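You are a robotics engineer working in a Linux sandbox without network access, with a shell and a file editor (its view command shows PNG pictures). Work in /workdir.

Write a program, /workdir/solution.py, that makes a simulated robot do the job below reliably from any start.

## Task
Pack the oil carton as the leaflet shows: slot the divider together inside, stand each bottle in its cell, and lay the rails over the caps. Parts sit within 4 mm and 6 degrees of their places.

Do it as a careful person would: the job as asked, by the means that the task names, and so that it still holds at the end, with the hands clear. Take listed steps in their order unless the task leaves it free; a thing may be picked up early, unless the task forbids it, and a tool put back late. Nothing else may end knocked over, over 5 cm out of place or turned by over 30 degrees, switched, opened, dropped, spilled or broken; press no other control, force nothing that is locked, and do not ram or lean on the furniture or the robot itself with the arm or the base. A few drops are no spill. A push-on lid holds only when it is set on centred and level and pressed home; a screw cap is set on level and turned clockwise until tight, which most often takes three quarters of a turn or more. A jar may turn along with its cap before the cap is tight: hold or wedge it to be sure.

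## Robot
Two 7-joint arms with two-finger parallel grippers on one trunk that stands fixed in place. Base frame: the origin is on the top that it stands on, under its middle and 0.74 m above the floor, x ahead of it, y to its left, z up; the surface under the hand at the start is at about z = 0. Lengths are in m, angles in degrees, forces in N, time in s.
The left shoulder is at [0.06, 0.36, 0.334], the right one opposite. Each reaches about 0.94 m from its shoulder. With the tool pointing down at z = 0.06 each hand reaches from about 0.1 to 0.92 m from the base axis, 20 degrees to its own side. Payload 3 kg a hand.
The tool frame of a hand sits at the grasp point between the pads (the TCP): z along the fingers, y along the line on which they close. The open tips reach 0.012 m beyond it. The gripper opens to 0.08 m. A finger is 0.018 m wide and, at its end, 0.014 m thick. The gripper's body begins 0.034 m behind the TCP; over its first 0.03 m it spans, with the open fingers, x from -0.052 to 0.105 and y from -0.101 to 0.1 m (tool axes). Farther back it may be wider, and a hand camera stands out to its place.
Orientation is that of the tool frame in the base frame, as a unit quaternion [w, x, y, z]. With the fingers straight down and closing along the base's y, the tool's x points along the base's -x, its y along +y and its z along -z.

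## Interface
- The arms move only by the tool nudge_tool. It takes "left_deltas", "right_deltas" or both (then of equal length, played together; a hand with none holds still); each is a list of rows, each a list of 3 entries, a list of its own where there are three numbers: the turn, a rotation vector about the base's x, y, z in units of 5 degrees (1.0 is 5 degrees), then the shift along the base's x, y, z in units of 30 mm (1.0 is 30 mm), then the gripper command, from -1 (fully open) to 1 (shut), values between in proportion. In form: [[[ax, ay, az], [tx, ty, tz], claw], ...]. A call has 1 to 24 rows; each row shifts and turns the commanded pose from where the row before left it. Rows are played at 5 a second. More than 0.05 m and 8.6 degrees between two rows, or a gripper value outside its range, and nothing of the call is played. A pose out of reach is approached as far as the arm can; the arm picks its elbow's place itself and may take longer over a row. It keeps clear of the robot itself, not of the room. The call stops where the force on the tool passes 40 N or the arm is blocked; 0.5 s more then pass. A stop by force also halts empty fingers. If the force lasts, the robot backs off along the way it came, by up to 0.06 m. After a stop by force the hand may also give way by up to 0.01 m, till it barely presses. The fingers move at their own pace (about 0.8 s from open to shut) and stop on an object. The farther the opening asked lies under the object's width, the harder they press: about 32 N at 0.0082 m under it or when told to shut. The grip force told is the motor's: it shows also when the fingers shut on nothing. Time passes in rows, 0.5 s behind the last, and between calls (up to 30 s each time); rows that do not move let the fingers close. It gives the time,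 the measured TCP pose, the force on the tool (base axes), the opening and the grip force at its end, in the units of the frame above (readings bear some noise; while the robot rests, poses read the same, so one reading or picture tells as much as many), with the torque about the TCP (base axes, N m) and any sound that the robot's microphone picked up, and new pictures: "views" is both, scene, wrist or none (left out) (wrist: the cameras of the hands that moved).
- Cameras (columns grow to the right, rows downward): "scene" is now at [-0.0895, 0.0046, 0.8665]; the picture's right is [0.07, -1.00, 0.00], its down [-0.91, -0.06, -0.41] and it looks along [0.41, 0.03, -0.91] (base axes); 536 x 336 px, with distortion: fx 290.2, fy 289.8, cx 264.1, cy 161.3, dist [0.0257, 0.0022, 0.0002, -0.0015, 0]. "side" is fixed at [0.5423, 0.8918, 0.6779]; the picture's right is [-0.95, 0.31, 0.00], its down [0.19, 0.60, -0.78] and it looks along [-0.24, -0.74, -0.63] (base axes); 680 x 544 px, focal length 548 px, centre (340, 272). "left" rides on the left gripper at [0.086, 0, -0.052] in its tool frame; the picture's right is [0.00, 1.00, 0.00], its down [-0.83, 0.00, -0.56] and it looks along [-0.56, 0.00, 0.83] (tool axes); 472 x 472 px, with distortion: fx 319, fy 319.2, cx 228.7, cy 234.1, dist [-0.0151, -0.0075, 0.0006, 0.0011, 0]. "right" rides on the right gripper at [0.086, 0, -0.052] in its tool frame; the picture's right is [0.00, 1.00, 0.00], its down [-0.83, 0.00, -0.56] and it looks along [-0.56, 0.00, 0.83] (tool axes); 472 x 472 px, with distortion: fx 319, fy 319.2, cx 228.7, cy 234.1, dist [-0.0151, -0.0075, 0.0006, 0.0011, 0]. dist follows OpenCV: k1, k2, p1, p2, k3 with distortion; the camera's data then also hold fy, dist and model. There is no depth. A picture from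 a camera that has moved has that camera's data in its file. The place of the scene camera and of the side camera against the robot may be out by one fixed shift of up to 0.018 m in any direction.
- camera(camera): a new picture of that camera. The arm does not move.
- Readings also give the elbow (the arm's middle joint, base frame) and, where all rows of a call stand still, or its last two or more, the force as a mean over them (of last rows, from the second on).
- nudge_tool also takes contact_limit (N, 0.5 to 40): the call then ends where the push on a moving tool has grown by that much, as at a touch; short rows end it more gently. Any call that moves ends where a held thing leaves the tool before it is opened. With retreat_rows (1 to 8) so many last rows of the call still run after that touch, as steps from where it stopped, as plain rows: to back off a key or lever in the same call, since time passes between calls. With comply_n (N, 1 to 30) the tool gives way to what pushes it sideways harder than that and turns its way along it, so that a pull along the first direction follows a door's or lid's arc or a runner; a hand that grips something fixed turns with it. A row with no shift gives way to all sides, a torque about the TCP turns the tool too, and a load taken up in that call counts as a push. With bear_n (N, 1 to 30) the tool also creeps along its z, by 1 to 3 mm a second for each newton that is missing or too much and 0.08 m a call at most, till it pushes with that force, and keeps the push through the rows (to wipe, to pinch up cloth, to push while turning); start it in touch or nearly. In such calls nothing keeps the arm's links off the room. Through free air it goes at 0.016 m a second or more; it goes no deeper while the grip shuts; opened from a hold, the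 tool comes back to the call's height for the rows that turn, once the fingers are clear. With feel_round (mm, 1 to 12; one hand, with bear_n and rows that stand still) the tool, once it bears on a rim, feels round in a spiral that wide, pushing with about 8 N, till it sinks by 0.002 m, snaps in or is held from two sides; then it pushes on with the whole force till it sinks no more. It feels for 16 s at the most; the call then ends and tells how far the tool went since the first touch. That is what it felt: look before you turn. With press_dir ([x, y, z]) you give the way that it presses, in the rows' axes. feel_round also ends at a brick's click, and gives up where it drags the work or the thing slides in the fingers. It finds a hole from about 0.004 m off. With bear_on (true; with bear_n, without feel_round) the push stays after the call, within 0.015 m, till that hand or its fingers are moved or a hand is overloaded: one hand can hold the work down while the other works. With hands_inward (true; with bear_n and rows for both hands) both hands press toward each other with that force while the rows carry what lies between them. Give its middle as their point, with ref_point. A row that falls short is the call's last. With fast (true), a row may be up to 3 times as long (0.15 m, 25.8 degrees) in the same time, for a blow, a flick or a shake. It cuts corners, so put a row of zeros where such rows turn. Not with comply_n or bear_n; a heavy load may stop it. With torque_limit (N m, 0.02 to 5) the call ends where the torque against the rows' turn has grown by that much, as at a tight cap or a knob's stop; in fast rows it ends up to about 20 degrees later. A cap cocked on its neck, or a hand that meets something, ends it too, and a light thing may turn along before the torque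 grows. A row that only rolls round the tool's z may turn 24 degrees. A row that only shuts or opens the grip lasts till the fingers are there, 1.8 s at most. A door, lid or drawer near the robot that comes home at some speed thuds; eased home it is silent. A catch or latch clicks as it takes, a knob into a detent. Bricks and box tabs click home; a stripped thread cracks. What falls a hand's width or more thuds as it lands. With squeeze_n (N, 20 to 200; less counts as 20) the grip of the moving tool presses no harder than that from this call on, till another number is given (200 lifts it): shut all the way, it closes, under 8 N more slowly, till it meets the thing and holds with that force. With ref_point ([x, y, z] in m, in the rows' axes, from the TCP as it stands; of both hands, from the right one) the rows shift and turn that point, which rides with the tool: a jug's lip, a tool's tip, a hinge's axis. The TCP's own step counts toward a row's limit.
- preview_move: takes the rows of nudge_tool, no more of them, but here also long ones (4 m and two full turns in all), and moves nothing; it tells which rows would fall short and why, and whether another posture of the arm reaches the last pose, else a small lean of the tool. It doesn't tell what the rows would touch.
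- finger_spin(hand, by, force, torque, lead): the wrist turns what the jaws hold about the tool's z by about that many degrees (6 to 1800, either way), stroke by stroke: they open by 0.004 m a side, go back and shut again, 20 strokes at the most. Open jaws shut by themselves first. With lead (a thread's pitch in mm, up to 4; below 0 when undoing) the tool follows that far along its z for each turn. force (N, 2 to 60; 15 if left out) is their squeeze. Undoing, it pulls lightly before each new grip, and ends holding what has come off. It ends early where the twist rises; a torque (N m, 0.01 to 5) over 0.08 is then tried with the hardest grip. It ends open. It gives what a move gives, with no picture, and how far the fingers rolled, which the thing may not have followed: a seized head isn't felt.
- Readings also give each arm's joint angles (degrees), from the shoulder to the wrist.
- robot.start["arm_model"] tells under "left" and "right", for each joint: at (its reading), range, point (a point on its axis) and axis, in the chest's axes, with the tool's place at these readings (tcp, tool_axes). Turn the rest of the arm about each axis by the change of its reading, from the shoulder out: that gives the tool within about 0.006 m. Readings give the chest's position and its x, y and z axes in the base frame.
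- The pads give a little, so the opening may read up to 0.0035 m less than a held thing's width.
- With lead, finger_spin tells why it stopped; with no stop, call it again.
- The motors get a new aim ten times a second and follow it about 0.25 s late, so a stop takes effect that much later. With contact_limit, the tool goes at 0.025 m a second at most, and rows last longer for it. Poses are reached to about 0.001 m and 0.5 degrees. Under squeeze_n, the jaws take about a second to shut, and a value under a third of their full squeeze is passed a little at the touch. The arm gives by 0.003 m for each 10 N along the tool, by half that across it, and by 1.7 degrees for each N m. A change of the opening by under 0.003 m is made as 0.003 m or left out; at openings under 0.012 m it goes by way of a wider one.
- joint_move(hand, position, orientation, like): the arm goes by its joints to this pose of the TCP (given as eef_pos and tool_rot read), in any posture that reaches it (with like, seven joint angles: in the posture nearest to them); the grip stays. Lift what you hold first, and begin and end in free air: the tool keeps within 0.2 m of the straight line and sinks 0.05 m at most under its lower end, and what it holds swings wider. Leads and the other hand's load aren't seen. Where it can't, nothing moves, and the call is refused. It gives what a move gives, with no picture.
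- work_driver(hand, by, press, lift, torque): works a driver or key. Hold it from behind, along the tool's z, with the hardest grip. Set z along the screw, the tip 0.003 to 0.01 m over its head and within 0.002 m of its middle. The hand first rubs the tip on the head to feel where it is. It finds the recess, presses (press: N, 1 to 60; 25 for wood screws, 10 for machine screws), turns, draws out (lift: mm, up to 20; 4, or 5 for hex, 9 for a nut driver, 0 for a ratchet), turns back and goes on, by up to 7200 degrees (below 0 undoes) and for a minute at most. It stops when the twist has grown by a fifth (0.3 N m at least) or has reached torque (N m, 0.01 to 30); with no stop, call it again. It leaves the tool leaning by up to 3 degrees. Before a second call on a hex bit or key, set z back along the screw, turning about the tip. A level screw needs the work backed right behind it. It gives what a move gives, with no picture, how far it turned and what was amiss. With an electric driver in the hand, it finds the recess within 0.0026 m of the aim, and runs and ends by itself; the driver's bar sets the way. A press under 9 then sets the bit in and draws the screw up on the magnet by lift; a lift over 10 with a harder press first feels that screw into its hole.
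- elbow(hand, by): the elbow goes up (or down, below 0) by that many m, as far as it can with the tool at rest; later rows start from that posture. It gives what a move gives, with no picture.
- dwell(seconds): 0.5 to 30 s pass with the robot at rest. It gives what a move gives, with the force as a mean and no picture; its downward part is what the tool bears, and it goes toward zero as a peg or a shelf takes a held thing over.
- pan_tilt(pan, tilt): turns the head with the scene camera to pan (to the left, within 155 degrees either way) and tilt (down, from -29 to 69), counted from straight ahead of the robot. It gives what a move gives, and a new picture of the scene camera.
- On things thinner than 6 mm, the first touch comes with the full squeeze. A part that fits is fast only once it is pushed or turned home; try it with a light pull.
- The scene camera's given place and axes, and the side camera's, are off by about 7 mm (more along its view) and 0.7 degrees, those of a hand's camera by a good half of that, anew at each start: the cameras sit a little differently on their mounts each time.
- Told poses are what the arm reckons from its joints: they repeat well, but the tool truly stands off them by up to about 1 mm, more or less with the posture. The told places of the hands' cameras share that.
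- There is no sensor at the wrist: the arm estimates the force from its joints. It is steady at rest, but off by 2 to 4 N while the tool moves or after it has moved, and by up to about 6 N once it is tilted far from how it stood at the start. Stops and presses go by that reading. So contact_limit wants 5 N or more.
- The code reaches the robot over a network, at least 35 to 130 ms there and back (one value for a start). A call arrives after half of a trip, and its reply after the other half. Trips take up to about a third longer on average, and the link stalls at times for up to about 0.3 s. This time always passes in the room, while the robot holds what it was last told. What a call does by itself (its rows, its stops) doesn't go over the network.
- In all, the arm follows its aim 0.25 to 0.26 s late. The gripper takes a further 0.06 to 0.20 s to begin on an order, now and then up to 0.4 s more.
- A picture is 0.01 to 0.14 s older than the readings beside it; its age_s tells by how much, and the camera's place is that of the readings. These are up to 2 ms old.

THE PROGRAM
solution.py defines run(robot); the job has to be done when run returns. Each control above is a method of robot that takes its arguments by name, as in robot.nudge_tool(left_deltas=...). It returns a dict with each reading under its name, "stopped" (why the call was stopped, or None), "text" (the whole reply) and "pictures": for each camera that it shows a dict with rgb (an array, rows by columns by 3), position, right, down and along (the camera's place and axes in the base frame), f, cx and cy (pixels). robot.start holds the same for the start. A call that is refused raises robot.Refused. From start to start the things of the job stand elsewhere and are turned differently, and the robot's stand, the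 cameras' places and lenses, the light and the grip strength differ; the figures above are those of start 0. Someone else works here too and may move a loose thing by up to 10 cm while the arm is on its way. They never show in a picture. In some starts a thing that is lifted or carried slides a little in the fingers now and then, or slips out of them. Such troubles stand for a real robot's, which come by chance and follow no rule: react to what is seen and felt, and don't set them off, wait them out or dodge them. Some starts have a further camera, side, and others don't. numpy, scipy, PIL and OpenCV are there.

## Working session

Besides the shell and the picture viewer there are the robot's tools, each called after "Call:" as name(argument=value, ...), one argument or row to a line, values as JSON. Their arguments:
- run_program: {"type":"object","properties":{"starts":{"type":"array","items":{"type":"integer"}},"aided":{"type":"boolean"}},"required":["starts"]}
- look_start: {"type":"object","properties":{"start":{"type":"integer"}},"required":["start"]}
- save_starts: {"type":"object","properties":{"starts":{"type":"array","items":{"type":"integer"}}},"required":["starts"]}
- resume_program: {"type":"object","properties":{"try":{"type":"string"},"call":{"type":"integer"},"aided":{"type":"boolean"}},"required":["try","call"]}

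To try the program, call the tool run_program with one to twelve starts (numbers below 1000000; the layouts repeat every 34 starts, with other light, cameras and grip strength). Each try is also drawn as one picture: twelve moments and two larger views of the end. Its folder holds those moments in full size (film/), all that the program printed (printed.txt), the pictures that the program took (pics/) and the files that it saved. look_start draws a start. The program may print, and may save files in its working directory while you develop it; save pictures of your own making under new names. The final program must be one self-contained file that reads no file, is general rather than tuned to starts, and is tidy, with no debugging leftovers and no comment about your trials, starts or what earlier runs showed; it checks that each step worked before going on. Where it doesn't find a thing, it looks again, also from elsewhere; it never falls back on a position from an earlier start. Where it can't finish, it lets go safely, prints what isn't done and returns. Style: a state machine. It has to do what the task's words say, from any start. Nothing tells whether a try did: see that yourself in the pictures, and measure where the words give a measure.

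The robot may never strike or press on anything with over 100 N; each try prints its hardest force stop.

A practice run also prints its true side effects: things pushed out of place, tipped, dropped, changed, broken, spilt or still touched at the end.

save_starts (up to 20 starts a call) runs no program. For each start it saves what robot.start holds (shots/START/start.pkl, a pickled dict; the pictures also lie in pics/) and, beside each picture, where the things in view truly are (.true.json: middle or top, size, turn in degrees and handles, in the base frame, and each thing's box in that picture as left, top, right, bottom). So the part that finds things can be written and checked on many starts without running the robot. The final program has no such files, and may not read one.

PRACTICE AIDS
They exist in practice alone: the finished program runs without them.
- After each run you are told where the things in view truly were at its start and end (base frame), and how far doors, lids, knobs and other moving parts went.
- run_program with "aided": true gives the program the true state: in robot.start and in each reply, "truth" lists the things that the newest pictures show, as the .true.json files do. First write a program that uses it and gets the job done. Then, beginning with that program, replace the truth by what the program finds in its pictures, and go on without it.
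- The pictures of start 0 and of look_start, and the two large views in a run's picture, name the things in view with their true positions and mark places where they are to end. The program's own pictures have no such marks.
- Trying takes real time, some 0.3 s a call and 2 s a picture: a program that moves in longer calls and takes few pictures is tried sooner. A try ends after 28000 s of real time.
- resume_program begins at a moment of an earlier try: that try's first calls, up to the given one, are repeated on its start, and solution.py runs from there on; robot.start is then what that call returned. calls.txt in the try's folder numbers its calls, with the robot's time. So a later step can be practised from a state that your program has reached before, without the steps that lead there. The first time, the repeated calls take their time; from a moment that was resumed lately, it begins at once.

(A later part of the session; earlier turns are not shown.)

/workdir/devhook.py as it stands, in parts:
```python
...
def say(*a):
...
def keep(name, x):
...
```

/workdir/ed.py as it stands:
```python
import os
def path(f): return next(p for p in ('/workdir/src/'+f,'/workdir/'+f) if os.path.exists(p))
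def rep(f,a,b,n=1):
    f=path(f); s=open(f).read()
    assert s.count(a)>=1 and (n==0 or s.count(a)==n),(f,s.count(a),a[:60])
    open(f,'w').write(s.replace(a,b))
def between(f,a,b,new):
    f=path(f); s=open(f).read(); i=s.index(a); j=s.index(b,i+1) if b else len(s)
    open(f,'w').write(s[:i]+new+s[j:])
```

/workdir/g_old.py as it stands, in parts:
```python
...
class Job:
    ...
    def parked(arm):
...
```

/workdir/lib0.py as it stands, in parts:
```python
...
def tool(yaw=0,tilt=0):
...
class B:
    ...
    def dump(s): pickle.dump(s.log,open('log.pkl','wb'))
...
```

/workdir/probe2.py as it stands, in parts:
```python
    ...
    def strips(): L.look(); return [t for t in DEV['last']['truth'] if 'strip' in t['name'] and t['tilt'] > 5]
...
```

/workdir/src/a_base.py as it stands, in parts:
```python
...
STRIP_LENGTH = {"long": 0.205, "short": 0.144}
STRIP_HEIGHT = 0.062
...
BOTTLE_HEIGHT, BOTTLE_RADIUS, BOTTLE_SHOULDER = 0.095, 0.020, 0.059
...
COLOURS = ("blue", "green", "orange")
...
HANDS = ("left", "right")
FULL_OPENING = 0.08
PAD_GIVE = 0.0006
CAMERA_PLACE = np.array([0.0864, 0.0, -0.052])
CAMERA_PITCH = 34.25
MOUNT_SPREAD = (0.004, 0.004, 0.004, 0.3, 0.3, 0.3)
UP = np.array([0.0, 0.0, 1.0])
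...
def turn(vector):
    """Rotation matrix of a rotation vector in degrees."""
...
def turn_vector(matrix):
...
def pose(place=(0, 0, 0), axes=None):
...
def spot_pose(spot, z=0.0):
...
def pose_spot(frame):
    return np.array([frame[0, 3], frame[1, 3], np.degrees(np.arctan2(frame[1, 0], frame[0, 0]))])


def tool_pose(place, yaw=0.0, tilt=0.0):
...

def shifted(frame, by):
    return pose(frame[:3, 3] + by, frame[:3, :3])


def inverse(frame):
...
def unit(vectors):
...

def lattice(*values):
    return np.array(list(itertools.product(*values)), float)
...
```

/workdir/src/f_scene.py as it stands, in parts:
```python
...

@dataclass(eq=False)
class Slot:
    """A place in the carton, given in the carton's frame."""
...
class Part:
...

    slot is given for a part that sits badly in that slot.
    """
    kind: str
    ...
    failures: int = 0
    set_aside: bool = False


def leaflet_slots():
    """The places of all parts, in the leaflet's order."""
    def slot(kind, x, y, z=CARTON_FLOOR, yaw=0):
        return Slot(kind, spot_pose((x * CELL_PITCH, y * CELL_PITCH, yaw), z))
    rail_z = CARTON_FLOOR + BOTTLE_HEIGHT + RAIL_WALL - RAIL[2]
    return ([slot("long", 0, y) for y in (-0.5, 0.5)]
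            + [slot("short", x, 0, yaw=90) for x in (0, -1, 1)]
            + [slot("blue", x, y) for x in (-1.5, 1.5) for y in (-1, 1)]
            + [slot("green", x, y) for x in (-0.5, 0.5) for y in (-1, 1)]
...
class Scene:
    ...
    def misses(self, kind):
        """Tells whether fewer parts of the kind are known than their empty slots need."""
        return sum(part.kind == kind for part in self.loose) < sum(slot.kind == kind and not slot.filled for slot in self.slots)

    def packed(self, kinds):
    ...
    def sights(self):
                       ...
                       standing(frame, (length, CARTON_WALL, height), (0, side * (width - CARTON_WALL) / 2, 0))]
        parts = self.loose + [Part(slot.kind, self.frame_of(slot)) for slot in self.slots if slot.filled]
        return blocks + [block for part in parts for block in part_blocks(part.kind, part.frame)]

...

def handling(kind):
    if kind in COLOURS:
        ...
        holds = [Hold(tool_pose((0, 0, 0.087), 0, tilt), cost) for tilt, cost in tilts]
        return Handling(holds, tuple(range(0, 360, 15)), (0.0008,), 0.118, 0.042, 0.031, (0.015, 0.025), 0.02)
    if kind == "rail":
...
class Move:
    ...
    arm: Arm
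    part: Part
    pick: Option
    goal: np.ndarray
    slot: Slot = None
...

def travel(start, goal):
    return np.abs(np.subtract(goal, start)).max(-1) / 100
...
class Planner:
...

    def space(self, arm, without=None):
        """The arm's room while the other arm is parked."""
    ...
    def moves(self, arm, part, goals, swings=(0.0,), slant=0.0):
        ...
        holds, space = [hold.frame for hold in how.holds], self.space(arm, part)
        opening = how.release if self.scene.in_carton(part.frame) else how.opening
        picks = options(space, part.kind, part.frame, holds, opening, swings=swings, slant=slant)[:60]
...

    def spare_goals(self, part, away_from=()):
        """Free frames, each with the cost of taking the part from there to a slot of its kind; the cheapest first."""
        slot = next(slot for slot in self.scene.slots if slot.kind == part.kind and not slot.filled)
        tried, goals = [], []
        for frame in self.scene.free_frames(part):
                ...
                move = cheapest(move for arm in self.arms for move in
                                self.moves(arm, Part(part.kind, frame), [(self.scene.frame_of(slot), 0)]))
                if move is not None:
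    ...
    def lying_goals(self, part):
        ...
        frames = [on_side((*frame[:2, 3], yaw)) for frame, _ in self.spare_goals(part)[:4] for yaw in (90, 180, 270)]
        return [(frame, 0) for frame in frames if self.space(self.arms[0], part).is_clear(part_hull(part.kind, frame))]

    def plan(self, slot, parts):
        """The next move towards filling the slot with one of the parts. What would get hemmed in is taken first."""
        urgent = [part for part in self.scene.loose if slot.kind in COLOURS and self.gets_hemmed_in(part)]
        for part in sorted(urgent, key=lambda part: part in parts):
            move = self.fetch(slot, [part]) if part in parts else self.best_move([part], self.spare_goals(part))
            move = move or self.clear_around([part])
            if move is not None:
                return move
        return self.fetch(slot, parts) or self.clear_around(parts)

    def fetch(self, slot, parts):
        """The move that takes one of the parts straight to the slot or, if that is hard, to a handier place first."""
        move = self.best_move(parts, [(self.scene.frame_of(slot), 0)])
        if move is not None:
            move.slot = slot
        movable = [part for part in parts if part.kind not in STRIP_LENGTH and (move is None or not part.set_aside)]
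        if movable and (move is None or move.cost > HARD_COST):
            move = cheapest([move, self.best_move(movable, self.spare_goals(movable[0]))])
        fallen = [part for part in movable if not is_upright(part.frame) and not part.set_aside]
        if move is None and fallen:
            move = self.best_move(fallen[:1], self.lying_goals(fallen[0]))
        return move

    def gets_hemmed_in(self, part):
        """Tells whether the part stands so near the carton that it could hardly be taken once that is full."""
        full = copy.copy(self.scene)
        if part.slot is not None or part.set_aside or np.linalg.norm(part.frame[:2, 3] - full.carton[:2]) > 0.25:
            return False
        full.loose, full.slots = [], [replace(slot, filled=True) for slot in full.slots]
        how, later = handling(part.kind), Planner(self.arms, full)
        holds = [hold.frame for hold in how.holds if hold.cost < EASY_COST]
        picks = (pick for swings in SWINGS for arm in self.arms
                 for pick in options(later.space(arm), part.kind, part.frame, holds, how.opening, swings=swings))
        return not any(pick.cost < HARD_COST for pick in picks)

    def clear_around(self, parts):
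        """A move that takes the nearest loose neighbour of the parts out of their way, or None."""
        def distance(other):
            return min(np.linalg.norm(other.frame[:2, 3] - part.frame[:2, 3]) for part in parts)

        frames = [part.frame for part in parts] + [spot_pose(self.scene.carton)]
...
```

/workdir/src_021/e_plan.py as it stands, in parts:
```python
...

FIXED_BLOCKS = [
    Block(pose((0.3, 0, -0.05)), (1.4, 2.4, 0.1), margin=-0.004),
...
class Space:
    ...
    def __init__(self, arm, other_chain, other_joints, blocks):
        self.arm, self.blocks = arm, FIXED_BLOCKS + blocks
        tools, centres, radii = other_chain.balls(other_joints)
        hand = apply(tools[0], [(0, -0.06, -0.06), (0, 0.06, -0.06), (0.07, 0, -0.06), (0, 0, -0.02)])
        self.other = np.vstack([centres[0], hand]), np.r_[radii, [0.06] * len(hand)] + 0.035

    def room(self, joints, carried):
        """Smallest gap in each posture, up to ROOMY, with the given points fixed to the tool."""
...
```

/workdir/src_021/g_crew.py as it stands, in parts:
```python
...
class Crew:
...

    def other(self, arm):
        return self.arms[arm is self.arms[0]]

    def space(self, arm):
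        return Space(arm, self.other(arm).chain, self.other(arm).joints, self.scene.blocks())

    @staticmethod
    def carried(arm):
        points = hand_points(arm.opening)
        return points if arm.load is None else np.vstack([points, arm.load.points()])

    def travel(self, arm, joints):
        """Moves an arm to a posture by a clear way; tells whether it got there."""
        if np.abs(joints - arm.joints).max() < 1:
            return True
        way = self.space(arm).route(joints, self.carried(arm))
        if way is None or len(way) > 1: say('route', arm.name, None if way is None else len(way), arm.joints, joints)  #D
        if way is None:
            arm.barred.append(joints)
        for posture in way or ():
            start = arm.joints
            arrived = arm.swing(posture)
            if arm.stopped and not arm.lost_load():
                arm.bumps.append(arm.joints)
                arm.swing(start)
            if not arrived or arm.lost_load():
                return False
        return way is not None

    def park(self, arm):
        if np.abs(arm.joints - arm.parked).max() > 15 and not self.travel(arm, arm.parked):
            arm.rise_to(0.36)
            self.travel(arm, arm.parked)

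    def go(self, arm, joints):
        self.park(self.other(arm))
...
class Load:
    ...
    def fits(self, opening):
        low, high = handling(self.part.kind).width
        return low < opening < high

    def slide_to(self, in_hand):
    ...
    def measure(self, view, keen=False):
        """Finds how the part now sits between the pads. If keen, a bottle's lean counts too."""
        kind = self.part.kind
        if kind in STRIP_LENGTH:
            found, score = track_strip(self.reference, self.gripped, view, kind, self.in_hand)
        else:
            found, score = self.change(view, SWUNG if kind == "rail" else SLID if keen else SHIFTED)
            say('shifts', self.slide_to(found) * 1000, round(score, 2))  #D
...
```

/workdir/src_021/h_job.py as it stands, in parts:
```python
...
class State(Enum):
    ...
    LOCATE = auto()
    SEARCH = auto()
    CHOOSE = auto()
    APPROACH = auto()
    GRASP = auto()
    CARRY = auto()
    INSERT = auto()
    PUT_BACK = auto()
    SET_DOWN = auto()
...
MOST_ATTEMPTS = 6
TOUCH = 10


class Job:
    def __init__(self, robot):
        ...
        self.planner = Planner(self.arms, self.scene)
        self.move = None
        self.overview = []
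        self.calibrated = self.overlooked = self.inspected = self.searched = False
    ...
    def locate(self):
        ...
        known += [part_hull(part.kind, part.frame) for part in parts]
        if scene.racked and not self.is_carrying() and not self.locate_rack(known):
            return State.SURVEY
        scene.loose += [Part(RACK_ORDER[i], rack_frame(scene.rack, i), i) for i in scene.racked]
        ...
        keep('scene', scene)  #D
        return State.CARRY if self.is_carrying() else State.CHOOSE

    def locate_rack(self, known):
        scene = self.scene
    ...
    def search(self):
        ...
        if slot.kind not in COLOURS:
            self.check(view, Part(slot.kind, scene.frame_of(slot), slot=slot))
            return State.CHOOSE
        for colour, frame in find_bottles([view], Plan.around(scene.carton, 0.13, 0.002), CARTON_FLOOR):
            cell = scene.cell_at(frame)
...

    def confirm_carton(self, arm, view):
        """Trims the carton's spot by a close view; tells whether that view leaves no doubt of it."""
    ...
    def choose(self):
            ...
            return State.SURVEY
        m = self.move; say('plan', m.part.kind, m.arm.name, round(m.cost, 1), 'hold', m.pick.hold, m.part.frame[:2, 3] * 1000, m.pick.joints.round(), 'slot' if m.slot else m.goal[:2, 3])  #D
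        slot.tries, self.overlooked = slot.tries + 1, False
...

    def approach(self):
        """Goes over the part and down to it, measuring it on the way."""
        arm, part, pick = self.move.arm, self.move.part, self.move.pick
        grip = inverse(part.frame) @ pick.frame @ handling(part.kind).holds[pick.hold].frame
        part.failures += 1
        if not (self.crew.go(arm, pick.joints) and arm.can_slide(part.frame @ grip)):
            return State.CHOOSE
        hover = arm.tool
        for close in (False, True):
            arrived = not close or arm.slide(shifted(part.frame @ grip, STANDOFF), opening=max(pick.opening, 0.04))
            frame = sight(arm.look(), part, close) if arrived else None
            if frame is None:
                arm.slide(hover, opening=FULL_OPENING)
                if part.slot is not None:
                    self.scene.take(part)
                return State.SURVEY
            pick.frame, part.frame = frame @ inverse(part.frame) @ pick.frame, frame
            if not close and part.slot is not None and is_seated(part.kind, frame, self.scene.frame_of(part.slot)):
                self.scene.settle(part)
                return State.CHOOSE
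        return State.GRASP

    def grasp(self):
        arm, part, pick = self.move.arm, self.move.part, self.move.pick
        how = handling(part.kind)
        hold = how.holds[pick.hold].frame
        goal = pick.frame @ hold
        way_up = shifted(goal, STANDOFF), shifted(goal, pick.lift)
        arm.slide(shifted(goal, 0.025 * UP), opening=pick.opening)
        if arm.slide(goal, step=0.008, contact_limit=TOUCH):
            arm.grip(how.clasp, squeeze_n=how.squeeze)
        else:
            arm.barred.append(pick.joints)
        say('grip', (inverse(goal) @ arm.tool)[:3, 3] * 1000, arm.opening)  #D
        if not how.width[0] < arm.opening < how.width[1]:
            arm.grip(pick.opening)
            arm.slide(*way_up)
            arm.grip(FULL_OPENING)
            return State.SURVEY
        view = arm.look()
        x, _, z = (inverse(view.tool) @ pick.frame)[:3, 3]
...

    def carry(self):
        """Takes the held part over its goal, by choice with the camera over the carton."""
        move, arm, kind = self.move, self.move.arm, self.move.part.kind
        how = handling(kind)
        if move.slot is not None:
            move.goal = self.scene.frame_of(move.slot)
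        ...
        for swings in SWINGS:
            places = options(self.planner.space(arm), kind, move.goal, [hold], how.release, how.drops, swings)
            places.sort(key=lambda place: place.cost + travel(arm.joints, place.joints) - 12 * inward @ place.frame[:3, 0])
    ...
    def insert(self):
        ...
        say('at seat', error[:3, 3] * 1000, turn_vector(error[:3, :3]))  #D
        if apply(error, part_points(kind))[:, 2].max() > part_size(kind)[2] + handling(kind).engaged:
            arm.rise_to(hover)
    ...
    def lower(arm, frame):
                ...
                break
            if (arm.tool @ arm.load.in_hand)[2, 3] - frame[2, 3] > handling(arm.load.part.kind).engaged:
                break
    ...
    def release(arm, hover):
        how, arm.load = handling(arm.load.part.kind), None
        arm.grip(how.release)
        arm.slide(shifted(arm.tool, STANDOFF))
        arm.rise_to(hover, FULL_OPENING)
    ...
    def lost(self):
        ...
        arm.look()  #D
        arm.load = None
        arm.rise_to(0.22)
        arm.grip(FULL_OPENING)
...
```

```bash
cd /workdir && cat > p.py <<'E'
from ed import *
# ---- base
rep('a_base.py','''PAD_GIVE = 0.0006
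''','''PAD_GIVE = 0.0006
FINGERTIP = np.array([0.009, 0.0, 0.0105])
''')
rep('a_base.py','''def shifted(frame, by):''','''def tip_pose(place, yaw, tilt):
    """Like tool_pose, but with the fingertips' lowest edge at the place."""
    return tool_pose(place, yaw, tilt) @ pose(FINGERTIP * (np.sign(tilt), 0, -1))


def shifted(frame, by):''')
rep('a_base.py','''def lattice(*values):''','''def heading(vector):
    return np.degrees(np.arctan2(vector[1], vector[0]))


def lattice(*values):''')
rep('a_base.py','''np.degrees(np.arctan2(frame[1, 0], frame[0, 0]))''','''heading(frame[:, 0])''')
# ---- space
rep('e_plan.py','''FIXED_BLOCKS = [''','''def hand_blocks(tool):
    """Blocks that cover the gripper's body, its camera and its open fingers."""
    boxes = (((0, 0, -0.071), (0.052, 0.2, 0.074)), ((0.03, 0, -0.065), (0.166, 0.038, 0.042)),
             ((0, 0, -0.012), (0.026, 0.126, 0.045)))
    return [Block(tool @ pose(middle), size, margin=0.008) for middle, size in boxes]


FIXED_BLOCKS = [''')
between('e_plan.py','''        self.arm, self.blocks = arm, FIXED_BLOCKS + blocks''','''    def room(self''','''        tools, centres, radii = other_chain.balls(other_joints)
        self.arm, self.blocks = arm, FIXED_BLOCKS + blocks + hand_blocks(tools[0])
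        self.other = centres[0], radii + 0.025

''')
# ---- scene
rep('f_scene.py','''    slot is given for a part that sits badly in that slot.
''','''    slot is given for a part that sits badly in that slot. A strip is astray if it lies or leans anyhow.
''')
rep('f_scene.py','''    set_aside: bool = False

''','''    set_aside: bool = False
    astray: bool = False

    @property
    def fallen(self):
        return self.astray or not is_upright(self.frame)

    def middle(self):
        return apply(self.frame, part_size(self.kind)[2] / 2 * UP)

''')
rep('f_scene.py','''        parts = self.loose + [Part(slot.kind, self.frame_of(slot)) for slot in self.slots if slot.filled]
''','''        parts = [part for part in self.loose if not part.astray]
        parts += [Part(slot.kind, self.frame_of(slot)) for slot in self.slots if slot.filled]
''')
rep('f_scene.py','''        return sum(part.kind == kind for part in self.loose) < sum(slot.kind == kind and not slot.filled for slot in self.slots)
''','''        return sum(part.kind == kind for part in self.loose) < len(self.empty(kind))

    def empty(self, kind):
        return [slot for slot in self.slots if slot.kind == kind and not slot.filled]
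''')
rep('f_scene.py','''        slot = next(slot for slot in self.scene.slots if slot.kind == part.kind and not slot.filled)
        tried, goals = [], []''','''        seat, tried, goals = self.scene.frame_of(self.scene.empty(part.kind)[0]), [], []''')
rep('f_scene.py','''self.moves(arm, Part(part.kind, frame), [(self.scene.frame_of(slot), 0)]))''','''self.moves(arm, Part(part.kind, frame), handling(part.kind), [(seat, 0)]))''')
between('f_scene.py','''@dataclass
class Handling:''','''def handling(kind):''','''class Grip(Enum):
    PROPER = auto()     # as the part goes into the carton
    ACROSS = auto()     # across the whole width of a fallen part
    PRESS = auto()      # closed fingertips on top of a fallen part


@dataclass
class Handling:
    """How one kind of part is handled."""
    kind: str
    holds: list
    turns: tuple        # yaws under which the part looks the same
    drops: tuple        # heights over its seat at which it may be let go
    hover: float        # height of its foot while it is carried
    opening: float      # opening to take it
    release: float      # opening to let it go
    width: tuple        # range of the opening while it is held
    engaged: float      # height over its seat under which it finds its own way down
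    clasp: float = 0.0  # opening asked while it is held
    squeeze: float = 200
    sink: float = 0.0   # how far beyond the hold the fingertips feel for what the part lies on
    grip: Grip = Grip.PROPER

    def frames(self):
        return [hold.frame for hold in self.holds]


''')
rep('f_scene.py','return Handling(holds,','return Handling(kind, holds,',3)
between('f_scene.py','''@dataclass
class Option:''','''def travel(start, goal):''','''def off_centre(kind):
    """The proper holds of a strip, moved along its top edge."""
    how = handling(kind)
    return replace(how, holds=[Hold(shifted(hold.frame, (along, 0, 0)), hold.cost + 60 * abs(along))
                               for hold in how.holds for along in (-0.06, -0.03, 0.03, 0.06)])


def across(kind):
    """Holds round a fallen bottle's body, or lightly on the two long edges of a fallen strip, near its ends."""
    how = replace(handling(kind), grip=Grip.ACROSS)
    if kind in COLOURS:
        holds = [Hold(tool_pose((0, 0, z), 0, side * tilt) @ pose((0, 0, -0.005)), 100 * abs(z - 0.035))
                 for z in (0.012, 0.03, 0.047) for side in (-1, 1) for tilt in (50, 70, 90, 110, 130)]
        return replace(how, holds=holds, opening=0.056, release=0.052, width=(0.035, 0.043))
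    face = pose(STRIP_HEIGHT / 2 * UP, turn([90, 0, 0]))
    ends = {"long": (0.072, 0.09), "short": (0.06,)}[kind]
    holds = [Hold(face @ tip_pose((side * along, 0, 0.003 + 0.033 * abs(np.sin(np.radians(roll)))), yaw, tilt)
                  @ pose(axes=turn([roll, 0, 0])), abs(tilt) / 10 + abs(roll) / 2 + 30 * along)
             for along, side, yaw, tilt, roll in lattice(ends, (-1, 1), (0, 180), (0, -15, 15, -30, 30), (0,))]
    return replace(how, holds=holds, opening=0.076, release=0.076, width=(0.058, 0.064), clasp=0.06, squeeze=20, sink=0.009)


def pressing(part):
    """Holds in which the closed fingertips stand on a lying part."""
    if part.kind in COLOURS:
        axis, places = part.frame[:3, 2], apply(part.frame, [0.03 * UP]) + BOTTLE_RADIUS * UP
    else:
        axis, places = part.frame[:3, 0], part.middle() + np.outer((-0.3, 0, 0.3), STRIP_LENGTH[part.kind] * part.frame[:3, 0])
    holds = [Hold(inverse(part.frame) @ tip_pose(place + 0.004 * UP, heading(axis) + yaw, tilt), abs(tilt) / 10)
             for place in places for yaw, tilt in lattice((0, 90, 180, 270), (0, -15, 15, -30, 30))]
    return replace(handling(part.kind), holds=holds, turns=(0,), drops=(0,), opening=0, release=0, sink=0.012, grip=Grip.PRESS)


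@dataclass
class Option:
    """A way to stand over a part or a place: the part's frame, the hold, and the posture after the shift lift."""
    cost: float
    frame: np.ndarray
    hold: int
    opening: float
    joints: np.ndarray
    drop: float
    lift: np.ndarray


@dataclass
class Move:
    """One part's way to a slot of the carton or, without a slot, to a free frame on the table."""
    cost: float
    arm: Arm
    part: Part
    how: Handling
    pick: Option
    goal: np.ndarray
    slot: Slot = None
    place: Option = None
    attempts: int = 0
    tried: list = field(default_factory=list)

    @property
    def hold(self):
        return self.how.holds[self.pick.hold].frame


SWINGS = ((0.0,), (-45.0, 45.0), (-80.0, 80.0))
EFFORTS = [(swings, slant) for swings in SWINGS[:2] for slant in (0.0, 0.08)] + [(SWINGS[2], 0.0)]
EASY_COST = 8.0
HARD_COST = 12.0
STANDOFF = 0.035
LOOKING_OPENING = 0.04


def way_up(tool):
    """The steepest direction in which the tool's pads can slide off what is between them."""
    return unit(UP - tool[2, 1] * tool[:3, 1])


def backed_off(tool, by=STANDOFF):
    return shifted(tool, by * way_up(tool))


def options(space, how, frame, holds, opening, drops=(0.0,), swings=(0.0,), slant=0.0):
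    """All ways in which the arm can take or leave a part at the frame, the cheapest first.

    With a slant, the hand hovers that much farther from its shoulder instead of straight over the part.
    """
    combos = list(itertools.product(range(len(holds)), how.turns, drops))
    frames = [frame @ spot_pose((0, 0, yaw)) for _, yaw, _ in combos]
    low = np.array([shifted(f, drop * UP) @ holds[i] for f, (i, _, drop) in zip(frames, combos)])
    outward = slant * unit(frame[:2, 3] - space.arm.chain.shoulder[:2])
    rise = max(how.hover - part_hull(how.kind, frame)[:, 2].min(), 0.07)
    lifts = np.array([(*outward, rise - drop) for _, _, drop in combos])
    ways = np.linspace([STANDOFF * way_up(tool) for tool in low], lifts, 3) if slant or frame[2, 2] < 0.999 else [lifts]
    stops = [low] + [np.array([shifted(tool, by) for tool, by in zip(low, way)]) for way in ways]
    openings = [opening] + [max(opening, LOOKING_OPENING)] * (len(ways) - 1) + [FULL_OPENING]
    costs, joints = space.rate(stops, [hand_points(opening) for opening in openings], swings)
    found = [Option(2 * cost / len(stops) + 80 * drop + 15 * slant, f, i, opening, q, drop, lift)
             for cost, f, (i, _, drop), q, lift in zip(costs, frames, combos, joints, lifts) if np.isfinite(cost)
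             and (not slant or space.is_clear(part_hull(how.kind, f) + np.linspace(STANDOFF * UP, lift, 8)[:, None]))]
    return sorted(found, key=lambda option: option.cost)


''')
between('f_scene.py','''    def space(self, arm, without=None):''','''    def spare_goals(''','''    def other(self, arm):
        return self.arms[arm is self.arms[0]]

    def space(self, arm, without=None):
        """The arm's room while the other arm is parked."""
        return Space(arm, self.other(arm).chain, self.other(arm).parked, self.scene.blocks(without))

    def picks(self, arm, part, how, swings=(0.0,), slant=0.0):
        opening = min(how.release, how.opening) if self.scene.in_carton(part.frame) else how.opening
        return options(self.space(arm, part), how, part.frame, how.frames(), opening, swings=swings, slant=slant)

    def moves(self, arm, part, how, goals, swings=(0.0,), slant=0.0):
        """The arm's ways of taking the part to the goals, which are frames with a cost of their own."""
        picks = self.picks(arm, part, how, swings, slant)[:60]
        used, space = sorted({pick.hold for pick in picks}), self.space(arm, part)
        for goal, extra in goals if picks else ():
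            places = options(space, how, goal, [how.holds[i].frame for i in used], how.release, how.drops, swings)
            for pick in picks:
                rest = [place.cost + travel(pick.joints, place.joints) for place in places if used[place.hold] == pick.hold]
                if rest:
                    hold = how.holds[pick.hold]
                    cost = pick.cost + min(rest) + 0.7 * travel(arm.joints, pick.joints) + 2 * part.failures
                    yield Move(cost + extra + hold.cost + hold.penalty * self.scene.in_carton(goal), arm, part, how, pick, goal)

    def best_move(self, parts, goals, holding=handling):
        """The cheapest move of one of the parts to one of the goals, or None."""
        best = None
        for effort in EFFORTS if goals else ():
            best = cheapest([best] + [move for arm in self.arms for part in parts
                                      for move in self.moves(arm, part, holding(part.kind), goals, *effort)])
            if best is not None and best.cost < EASY_COST + goals[0][1]:
                break
        return best

''')
rep('f_scene.py','''        opening = min(how.release, how.opening) if''','''        opening = how.release if''')
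between('f_scene.py','''    def plan(self, slot, parts):''','''    def gets_hemmed_in(''','''    def plan(self, slot, parts):
        """The next move towards filling the slot with one of the parts. What is astray or would get hemmed in comes first."""
        urgent = [part for part in self.scene.loose if part.astray or slot.kind in COLOURS and self.gets_hemmed_in(part)]
        for part in sorted(urgent, key=lambda part: part in parts):
            move = self.fetch(slot, [part]) if part in parts else self.best_move([part], self.spare_goals(part))
            if move is None and not part.astray:
                move = self.clear_around([part])
            if move is not None:
                return move
        rest = [part for part in parts if not part.astray]
        return self.fetch(slot, rest) or self.clear_around(parts)

    def fetch(self, slot, parts):
        """The move that takes one of the parts straight to the slot or, if that is hard, to a handier place first."""
        move = self.best_move(parts, [(self.scene.frame_of(slot), 0)])
        if move is not None:
            move.slot = slot
        movable = [part for part in parts if part.kind not in STRIP_LENGTH and (move is None or not part.set_aside)]
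        if movable and (move is None or move.cost > HARD_COST):
            move = cheapest([move, self.best_move(movable, self.spare_goals(movable[0]))])
        for part in parts:
            if move is None and part.fallen:
                move = (self.rescue_bottle(part) if part.kind in COLOURS else self.rescue_strip(part, slot)) or self.drag(part)
        return move

    def rescue_bottle(self, part):
        """A move that stands a fallen bottle up, or lays it down where it is easier to take; or None."""
        lying = self.lying_goals(part)
        return self.best_move([part], self.spare_goals(part) + lying, across) or self.best_move([part], lying)

    def rescue_strip(self, part, slot):
        """A move that takes a fallen strip off its middle, or across its width for the other hand to take over; or None."""
        seat, how = self.scene.frame_of(slot), across(part.kind)
        move = self.best_move([part], [(seat, 0)], off_centre)
        if move is None:
            moves = [Move(pick.cost + how.holds[pick.hold].cost, arm, part, how, pick, seat)
                     for arm in self.arms for swings in SWINGS[:2] for pick in self.picks(arm, part, how, swings)]
            move = next((move for move in sorted(moves, key=lambda move: move.cost)[:8]
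                         if self.meeting(move, move.hold) is not None), None)
        return move and replace(move, slot=slot)

    def meeting(self, move, hold):
        """The posture in which the move's arm holds out its strip, and the other arm's move from there on; or None."""
        giver, taker, how = move.arm, self.other(move.arm), handling(move.part.kind)
        usable = {place.hold for swings in SWINGS for place in
                  options(self.space(taker, move.part), how, move.goal, how.frames(), how.release, how.drops, swings)}
        frames = np.array([spot_pose((x, y, yaw), 0.24) @ pose(axes=turn([roll, 0, 0])) for x, y, yaw, roll in
                           lattice((0.3, 0.42), (-0.1, 0.1), range(0, 360, 30), (-55, -35, 35, 55))])
        hand = [hand_points(FULL_OPENING)]
        costs, postures = self.space(giver, move.part).rate([frames @ hold], hand)
        reach = [self.space(taker, move.part).rate([frames @ spot_pose((0, 0, yaw)) @ how.holds[0].frame], hand)[0] for yaw in how.turns]
        rough, found = costs + np.min(reach, axis=0), []
        for i in np.argsort(rough)[:min(12, np.isfinite(rough).sum())]:
            space = Space(taker, giver.chain, postures[i], self.scene.blocks(move.part))
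            found += [(postures[i], replace(move, cost=costs[i] + pick.cost + how.holds[pick.hold].cost, arm=taker, how=how, pick=pick))
                      for pick in options(space, how, frames[i], how.frames(), how.opening) if pick.hold in usable]
        return min(found, key=lambda item: item[1].cost, default=None)

    def drag(self, part):
        """A move that slides a lying part along the table to where it can be taken across its width, or None."""
        hull, is_bottle = part_hull(part.kind, part.frame), part.kind in COLOURS
        if hull[:, 2].max() > 0.05 or not is_bottle and abs(part.frame[2, 1]) < 0.8:
            return None
        bearings = heading(part.frame[:, 2 if is_bottle else 0]) + np.arange(0, 360, 180 if is_bottle else 45)
        blocks = FIXED_BLOCKS[1:] + self.scene.blocks(part)
        for distance, bearing in itertools.product(np.arange(0.03, 0.22, 0.03), bearings):
            path = np.linspace(0, distance + 0.02, 10)[:, None] * spot_pose((0, 0, bearing))[:3, 0]
            gaps = np.array([[block.distance(hull + shift).min() for block in blocks] for shift in path])
            there = replace(part, frame=shifted(part.frame, path[-1] - 0.02 * unit(path[-1])))
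            if (gaps < np.minimum(gaps[0], 0) - 0.003).any() or not self.can_take(part, there):
                continue
            move = cheapest(move for arm in self.arms for swings in SWINGS[:2]
                            for move in self.moves(arm, part, pressing(part), [(shifted(part.frame, path[-1]), 0)], swings)
                            if self.space(arm, part).is_clear(apply(part.frame @ move.hold, hand_points(0)) + path[:, None]))
            if move is not None:
                return move
        return None

    def can_take(self, part, moved):
        """Tells whether the part, once it lies like moved, can be taken across its width with ease."""
        how = across(part.kind)
        return any(pick.cost < EASY_COST for arm in self.arms
                   for pick in options(self.space(arm, part), how, moved.frame, how.frames(), how.opening))

''')
rep('f_scene.py','''            there = replace(part, frame=shifted(part.frame, path[-1] - 0.02 * unit(path[-1])))
            if (gaps < np.minimum(gaps[0], 0) - 0.003).any() or not self.can_take(part, there):''','''            if (gaps < np.minimum(gaps[0], 0) - 0.003).any() or not self.can_take(part, distance * unit(path[-1])):''')
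between('f_scene.py','''    def can_take(''','''    def gets_hemmed_in(''','''    def can_take(self, part, shift):
        """Tells whether the part, once it is shifted, can be taken across its width with ease."""
        how = across(part.kind)
        return any(pick.cost < EASY_COST for arm in self.arms
                   for pick in options(self.space(arm, part), how, shifted(part.frame, shift), how.frames(), how.opening))

''')
rep('f_scene.py','''options(later.space(arm), part.kind, part.frame, holds''','''options(later.space(arm), how, part.frame, holds''')
rep('f_scene.py','''        return [(frame, 0) for frame in frames if self.space''','''        return [(frame, HARD_COST) for frame in frames if self.space''')
between('f_scene.py','''    holds = [Hold(face @ tip_pose(''','''    return replace(how, holds=holds, opening=0.076''','''    holds = [Hold(face @ tip_pose((side * along, 0, 0.003), yaw, tilt), abs(tilt) / 10 + 30 * along)
             for along, side, yaw, tilt in lattice(ends, (-1, 1), (0, 180), (0, -15, 15, -30, 30))]
''')
# ---- crew
rep('g_crew.py','''        return Space(arm, self.other(arm).chain, self.other(arm).joints, self.scene.blocks())''','''        other = self.other(arm)
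        held = [] if other.load is None else part_blocks(other.load.part.kind, other.tool @ other.load.in_hand)
        return Space(arm, other.chain, other.joints, self.scene.blocks() + held)''')
rep('g_crew.py','''    part: Part
    in_hand''','''    part: Part
    how: Handling
    in_hand''')
rep('g_crew.py','''        low, high = handling(self.part.kind).width
        return low < opening < high
''','''        return self.how.width[0] < opening < self.how.width[1]
''')
rep('g_crew.py','''        kind = self.part.kind
        if kind in STRIP_LENGTH:
            found''','''        kind = self.part.kind
        if self.how.grip is Grip.ACROSS:
            return
        if kind in STRIP_LENGTH:
            found''')
# ---- job
rep('h_job.py','''    SEARCH = auto()
''','''    SEARCH = auto()
    RUMMAGE = auto()
''')
rep('h_job.py','''    GRASP = auto()
''','''    GRASP = auto()
    DRAG = auto()
    HAND_OVER = auto()
''')
rep('h_job.py','''TOUCH = 10
''','''TOUCH = 10
LIGHT_TOUCH = 5
''')
rep('h_job.py','''        self.move = None
        self.overview''','''        self.move = self.whereabouts = None
        self.overview''')
rep('h_job.py','''        if scene.racked and not self.is_carrying() and not self.locate_rack(known):
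''','''        strip_is_astray = sum(not slot.filled for slot in scene.slots if slot.kind in STRIP_LENGTH) > len(scene.racked)
        if scene.racked and not self.is_carrying() and not self.locate_rack(known) and not strip_is_astray:
''')
rep('h_job.py','''            self.check(view, Part(slot.kind, scene.frame_of(slot), slot=slot))
            return State.CHOOSE
''','''            for other in scene.empty(slot.kind):
                part = Part(slot.kind, scene.frame_of(other), slot=other)
                if scene.misses(slot.kind) and not self.check(view, part):
                    part.slot = slot
            return State.RUMMAGE if slot.kind in STRIP_LENGTH and scene.misses(slot.kind) else State.CHOOSE
''')
rep('h_job.py','''    def confirm_carton(self''','''    def rummage(self):
        """Looks from all round for a strip that has fallen: where it was last known, or else where the survey hints at it."""
        scene, kind = self.scene, self.scene.next_slot().kind
        if self.whereabouts is None:
            frame, _ = find_stray(scene.edge_maps(self.overview), kind, scene.carton, 1.0)
            self.whereabouts = scene.carton if frame is None else Part(kind, frame).middle()
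        target, self.whereabouts = (*self.whereabouts[:2], 0.05), None
        views = [self.crew.look_with(self.arms, target, 0.4, range(0, 360, 30))]
        views += [self.crew.look_with(self.arms, target, 0.36, yaw + np.array((0, -20, 20, -35, 35)), (5, 15))
                  for yaw in (0, 90, 180, 270)]
        views = [view for view in views if view is not None]
        frame, score = find_stray(scene.edge_maps(views), kind, target, 0.25) if len(views) > 2 else (None, 0)
        keep('target', target); keep('scene', scene); keep('stray', frame)  #D
        say('stray', len(views), round(score, 2), None if frame is None else (Part(kind, frame).middle() * 1000, frame[:3, 2]))  #D
        if score < 0.16:
            return State.SURVEY
        scene.loose.append(Part(kind, frame, astray=True))
        return State.CHOOSE

    def confirm_carton(self''')
rep('h_job.py','''round(m.cost, 1), 'hold',''','''round(m.cost, 1), m.how.grip.name, 'hold',''')
between('h_job.py','''    def approach(self):''','''    def carry(self):''','''    def approach(self):
        """Goes over the part and down to it, measuring it on the way."""
        arm, part, pick = self.move.arm, self.move.part, self.move.pick
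        grip = inverse(part.frame) @ pick.frame @ self.move.hold
        part.failures += 1
        if not (self.crew.go(arm, pick.joints) and arm.can_slide(part.frame @ grip)):
            return State.CHOOSE
        hover, self.whereabouts = arm.tool, part.middle()
        for close in (False, True):
            arrived = not close or arm.slide(backed_off(part.frame @ grip), opening=max(pick.opening, LOOKING_OPENING))
            frame = self.find_again(arm.look(), part, close) if arrived else None
            if frame is None:
                arm.slide(hover, opening=FULL_OPENING)
                if part.slot is not None:
                    self.scene.take(part)
                return State.SURVEY
            pick.frame, part.frame = frame @ inverse(part.frame) @ pick.frame, frame
            if not close and part.slot is not None and is_seated(part.kind, frame, self.scene.frame_of(part.slot)):
                self.scene.settle(part)
                return State.CHOOSE
        return State.DRAG if self.move.how.grip is Grip.PRESS else State.GRASP

    def find_again(self, view, part, close):
        """The part's frame in a view from over it, or None. One view can only confirm where a stray strip lies."""
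        if not part.astray:
            return sight(view, part, close)
        say('plate', plate_scores(self.scene.edge_maps([view]), part.kind, part.frame[None], SOFT), refine_plate(self.scene.edge_maps([view]), part.kind, part.frame)[1])  #D
        return part.frame if close or refine_plate(self.scene.edge_maps([view]), part.kind, part.frame)[1] > 0.05 else None

    @staticmethod
    def reach_in(move):
        """Takes the fingers the last stretch to the hold, and on till they touch if they are to; tells whether they are there."""
        arm, goal = move.arm, move.pick.frame @ move.hold
        arm.slide(backed_off(goal, 0.025), opening=move.pick.opening)
        if not move.how.sink:
            return arm.slide(goal, step=0.008, contact_limit=TOUCH)
        arm.slide(backed_off(goal, -move.how.sink), step=0.004, contact_limit=LIGHT_TOUCH)
        say('sunk', (goal - arm.tool)[:3, 3] @ way_up(goal) * 1000)  #D
        return (goal - arm.tool)[:3, 3] @ way_up(goal) > 0

    def take_hold(self, move):
        """Grips the move's part and makes it the arm's load; tells whether that worked. If not, the hand backs off."""
        arm, part, how, pick = move.arm, move.part, move.how, move.pick
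        if self.reach_in(move):
            arm.grip(how.clasp, squeeze_n=how.squeeze)
        else:
            arm.barred.append(pick.joints)
        say('grip', (inverse(pick.frame @ move.hold) @ arm.tool)[:3, 3] * 1000, arm.opening)  #D
        if not how.width[0] < arm.opening < how.width[1]:
            arm.grip(pick.opening)
            self.lift(move)
            arm.grip(FULL_OPENING)
            return False
        view, in_hand = arm.look(), inverse(move.hold)
        in_hand[[0, 2], 3] = (inverse(view.tool) @ pick.frame)[[0, 2], 3]
        if part.astray and how.grip is Grip.PROPER:
            rough = in_hand  #D
            frame, score = fit_strip(view, part.kind, view.tool @ in_hand, (0.005, 0, 0.005, 5, 0), masked=False)
            in_hand = inverse(view.tool) @ frame
            say('in hand', round(score, 2), (inverse(rough) @ in_hand)[:3, 3] * 1000, turn_vector((inverse(rough) @ in_hand)[:3, :3]))  #D
        arm.load = Load(part, how, in_hand, view, in_hand)
        return True

    @staticmethod
    def lift(move):
        goal = move.pick.frame @ move.hold
        return move.arm.slide(backed_off(goal), shifted(goal, move.pick.lift))

    def grasp(self):
        move, arm, part = self.move, self.move.arm, self.move.part
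        if not self.take_hold(move):
            return State.SURVEY
        self.scene.take(part)
        if self.lift(move) and part.kind == "rail":
            arm.load.measure(arm.look())
        return State.HAND_OVER if part.astray and move.how.grip is Grip.ACROSS else State.CARRY

    def drag(self):
        """Slides a lying part along the table under the closed fingertips; then it is looked for anew."""
        move, arm = self.move, self.move.arm
        shift = (move.goal - move.part.frame)[:3, 3] * (1, 1, 0)
        if self.reach_in(move):
            arm.slide(shifted(arm.tool, shift), step=0.008, bear_n=LIGHT_TOUCH, press_dir=(-UP).tolist())
            self.whereabouts = move.part.middle() + shift
        arm.rise_to(arm.tool[2, 3] + move.pick.lift[2])
        arm.grip(FULL_OPENING)
        return State.SURVEY

    def hand_over(self):
        """The other hand takes a strip that is held across its width by its top edge."""
        move, giver, load = self.move, self.move.arm, self.move.arm.load
        move.attempts += 1
        meeting = self.planner.meeting(move, inverse(load.in_hand)) if move.attempts <= MOST_ATTEMPTS else None
        if meeting is None:
            return State.PUT_BACK
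        posture, onward = meeting
        say('meeting', round(onward.cost, 1), posture.round(), onward.pick.joints.round(), onward.pick.hold)  #D
        taker, pick = onward.arm, onward.pick
        if not (self.crew.go(giver, posture) and self.crew.travel(taker, pick.joints)):
            return State.HAND_OVER
        frame, score = fit_strip(taker.look(), load.part.kind, giver.tool @ load.in_hand, (0.004, 0.006, 0.002, 0, 6))
        change = inverse(giver.tool @ load.in_hand) @ frame; say('offered', round(score, 2), change[:3, 3] * 1000, turn_vector(change[:3, :3]))  #D
        if score < 0.5:
            taker.barred.append(pick.joints)
            return State.HAND_OVER
        pick.frame = max((frame @ spot_pose((0, 0, yaw)) for yaw in onward.how.turns), key=lambda f: f[:3, 0] @ pick.frame[:3, 0])
        goal = pick.frame @ onward.hold
        if not (taker.can_slide(goal) and taker.slide(backed_off(goal), opening=pick.opening) and self.take_hold(onward)):
            return State.HAND_OVER
        giver.load, onward.attempts, self.move = None, 0, onward
        giver.grip(load.how.release)
        normal = pick.frame[:3, 1]
        giver.slide(shifted(giver.tool, -0.06 * np.sign(normal @ giver.tool[:3, 2]) * normal))
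        giver.grip(FULL_OPENING)
        return State.CARRY

''')
rep('h_job.py','''        move, arm, kind = self.move, self.move.arm, self.move.part.kind
        how = handling(kind)
''','''        move, arm, how = self.move, self.move.arm, self.move.how
''')
rep('h_job.py','''options(self.planner.space(arm), kind, move.goal''','''options(self.planner.space(arm), how, move.goal''')
rep('h_job.py','''part_size(kind)[2] + handling(kind).engaged''','''part_size(kind)[2] + move.how.engaged''')
rep('h_job.py','''handling(arm.load.part.kind).engaged''','''arm.load.how.engaged''')
rep('h_job.py','''        how, arm.load = handling(arm.load.part.kind), None
        arm.grip(how.release)
        arm.slide(shifted(arm.tool, STANDOFF))''','''        how, arm.load = arm.load.how, None
        arm.grip(how.release)
        arm.slide(backed_off(arm.tool))''')
rep('h_job.py','''        arm.load = None
        arm.rise_to(0.22)''','''        arm.load, self.whereabouts = None, arm.tool[:3, 3]
        arm.rise_to(0.22)''')
rep('h_job.py','''        return State.CARRY if self.is_carrying() else State.CHOOSE

    def locate_rack''','''        return State.CARRY if self.is_carrying() else State.CHOOSE

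    def locate_rack''')
E
python p.py && python build.py dev && cat sim3.py | head -30
```

```text
# offline planning on a layout: bottles/rails/carton/rack from the saved survey runs: python sim3.py [noise_seed] LAYOUT...
from dev import *
import time,os
H=[(t,a) for t in (10,0,20,28,34,-12,45) for a in (15,0,35,55,75,-20,-50,-75)]
def layout(L):
    c='/workdir/lay%d.pkl'%L
    if os.path.exists(c): return pickle.load(open(c,'rb'))
    for f in sorted(glob.glob('/workdir/runs/*/dev.pkl'),reverse=True):
        run,s=map(int,f.split('/')[-2].split('_start')[:2])
        if s%34==L:
            V,D=load2(run,s)
            if 'scene' not in D['keep']: continue
            K=dict(D['keep']['scene'][0]); vs=[V[i] for i in range(6)]
            K['leaflet']=find_leaflet(vs).x; K['wall']=find_wall(vs,K['leaflet'])
            K['loose']=[x for x in K['loose'] if x[0]!='rail']+[('rail',f) for f in find_rails(vs,Plan(*TABLE,0.003),[apply(spot_pose(K['carton']),box_corners(CARTON))])]
            pickle.dump(K,open(c,'wb')); return K
def simulate(L,K):
    class R: start=st(L)
    arms=[Arm(R,h) for h in HANDS]; sc=Scene(); sc.leaflet=K['leaflet']; sc.carton=K['carton']; sc.rack=K['rack']; sc.wall=K['wall']
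    sc.loose=[Part(k,f) for k,f in K['loose'] if k not in STRIP_LENGTH]+[Part(RACK_ORDER[i],rack_frame(sc.rack,i),i) for i in range(5)]
    pl=Planner(arms,sc); out=[]; t0=time.time()
    for a in arms: a.joints=a.parked
    for slot in sc.slots:
        while not slot.filled:
            parts=[p for p in sc.loose if p.kind==slot.kind]
            m=pl.plan(slot,parts) if parts else None
            if m is None: out.append('NONE:%s%s'%(slot.kind,[p.frame[:2,3] for p in parts])); slot.filled=True; break
            if m.cost>9 or not m.slot: out.append('%s%s%.0f%s%s'%(m.part.kind[0],m.arm.name[0].upper(),m.cost,H[m.pick.hold] if m.part.kind=='rail' else '','' if m.slot else '>(%.2f %.2f)'%(*m.goal[:2,3],)))
            m.arm.joints=m.pick.joints; o=arms[m.arm is arms[0]]; o.joints=o.parked
            if m.slot: slot.filled=True; sc.loose.remove(m.part)
```

```bash
cd /workdir && export OMP_NUM_THREADS=1; cat > t29.py <<'E'
# offline: plan for fallen strips.  python t29.py RUN START...
from t26 import *
import os
run=int(sys.argv[1])
def arms_of(s):
    class R: start=st(s%34)
    arms=[Arm(R,h) for h in HANDS]
    for a in arms: a.joints=a.parked
    return arms
for s in map(int,sys.argv[2:]):
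    views,sc,kind,target,m=case(run,s); c='stray_%d_%d.pkl'%(run,s)
    if not os.path.exists(c): pickle.dump(find_stray(sc.edge_maps(views),kind,target,0.25),open(c,'wb'))
    f,score=pickle.load(open(c,'rb')); g=Part(kind,f,astray=True); sc.loose.append(g); pl=Planner(arms_of(s),sc); t=time.time(); out=[]
    for _ in range(2):
        mv=pl.fetch(sc.next_slot(),[g])
        if mv is None: out.append('NONE'); break
        h=mv.hold; out.append('%s %s cost %.1f at %s'%(mv.how.grip.name,mv.arm.name,mv.cost,h[:3,3]*1000))
        if mv.how.grip is Grip.ACROSS:
            q,o=pl.meeting(mv,mv.hold); out.append('meet %.1f %s %s hold %d'%(o.cost,q.round(),o.pick.joints.round(),o.pick.hold))
        if mv.how.grip is not Grip.PRESS: break
        out.append(str((mv.goal-g.frame)[:2,3]*1000)); g.frame=mv.goal
    print(s,kind,round(np.degrees(np.arccos(f[2,2]))),*out,'(%.0fs)'%(time.time()-t),flush=True)
E
(python t29.py 21 34 36 39 41 42 44 & python t29.py 21 48 49 50 51 52; wait)
```

```text
48 short 28 NONE (2s)
34 short 90 ACROSS left cost 2.6 at [-60.  -13.5  31. ] meet 2.3 [  54.   -6.   18.  137.  -37.   62. -147.] [ 26.   7.   8. 113.  20. 113. 102.] hold 0 (3s)
36 short 22 PROPER left cost 2.9 at [ 0.  0. 53.] (0s)
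49 long 91 ACROSS left cost 4.3 at [-90.  -13.5  31. ] meet 5.2 [  53.  -11.   19.  142.  -35.   61. -147.] [ 21.   4.   7. 119.  33. 110. 101.] hold 12 (3s)
39 short 14 PROPER right cost 2.8 at [ 0.  0. 53.] (0s)
50 long 5 PROPER left cost 7.6 at [ 0.  0. 62.] (0s)
41 long 99 NONE (3s)
51 short 23 PROPER left cost 3.7 at [ 0.  0. 53.] (0s)
42 short 29 PROPER right cost 4.8 at [ 0.  0. 59.] (0s)
52 short 49 PROPER left cost 15.1 at [30.  0. 62.] (1s)
44 long 96 ACROSS left cost 3.1 at [ 72.  -13.5  31. ] meet 1.6 [ 45.   5.  14. 138.  -2.   2. -89.] [  8.   0.   3. 123.  42.  97. -37.] hold 0 (3s)
```

```bash
cd /workdir && export OMP_NUM_THREADS=1; cat > p.py <<'E'
from ed import *
rep('f_scene.py','''    grip: Grip = Grip.PROPER

''','''    rolls: tuple = (0,)  # turns about its top edge that the closing fingers may give a strip
    grip: Grip = Grip.PROPER

''')
between('f_scene.py','''def off_centre(kind):''','''def across(kind):''','''def righting(kind):
    """The proper holds of a strip, also off its middle, for one that leans and is righted by the closing fingers."""
    how = handling(kind)
    holds = [Hold(shifted(hold.frame, (along, 0, 0)), hold.cost + 60 * abs(along))
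             for hold in how.holds for along in (0, -0.03, 0.03, -0.06, 0.06)]
    return replace(how, holds=holds, rolls=(0, -14, 14, -28, 28))


''')
rep('f_scene.py','[(seat, 0)], off_centre)','[(seat, 0)], righting)')
rep('f_scene.py','''takes a fallen strip off its middle, or across''','''rights a fallen strip, or takes it across''')
rep('f_scene.py','''        return options(self.space(arm, part), how, part.frame, how.frames(), opening, swings=swings, slant=slant)
''','''        space, edge, found = self.space(arm, part), pose((STRIP_HEIGHT - 0.008) * UP), []
        for roll in how.rolls:
            frame = part.frame @ edge @ pose(axes=turn([roll, 0, 0])) @ inverse(edge)
            if frame[2, 2] >= part.frame[2, 2] - 0.01:
                found += [replace(pick, cost=pick.cost + abs(roll) / 10)
                          for pick in options(space, how, frame, how.frames(), opening, swings=swings, slant=slant)]
        return sorted(found, key=lambda pick: pick.cost)
''')
rep('f_scene.py','''np.outer((-0.3, 0, 0.3), STRIP_LENGTH''','''np.outer((-0.44, -0.3, 0, 0.3, 0.44), STRIP_LENGTH''')
rep('f_scene.py','''lattice((0, 90, 180, 270), (0, -15, 15, -30, 30))]''','''lattice((0, 90, 180, 270), range(-60, 61, 15))]''')
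rep('f_scene.py','''(0, 180), (0, -15, 15, -30, 30))]''','''(0, 180), range(-45, 46, 15))]''')
E
python p.py; python - <<'E'
from t26 import *
views,sc,kind,target,m=case(21,52); f,s=find_stray(sc.edge_maps(views),kind,target,0.25)
print([(round(float(x[1]),2),(apply(x[0],(0,0,.031))*1000).round().tolist()) for x in K['strays'][::2]])
f,s=find_stray(sc.edge_maps(views),kind,target,0.22); pickle.dump((f,s),open('stray_21_52.pkl','wb'))
E
(python t29.py 21 41 50 & python t29.py 21 48 52; wait)
```

```text
[(0.19, [263.0, 426.0, 40.0]), (0.19, [259.0, 428.0, 38.0]), (0.19, [265.0, 425.0, 41.0]), (0.17, [333.0, 206.0, 27.0]), (0.13, [332.0, 207.0, 28.0]), (0.13, [330.0, 212.0, 46.0])]
48 short 28 NONE (5s)
41 long 99 NONE (8s)
50 long 5 PROPER left cost 7.6 at [ 0.  0. 62.] (0s)
52 short 119 PRESS right cost 3.8 at [-64.65 -12.57  23.88] [-139.99    2.02] NONE (12s)
```

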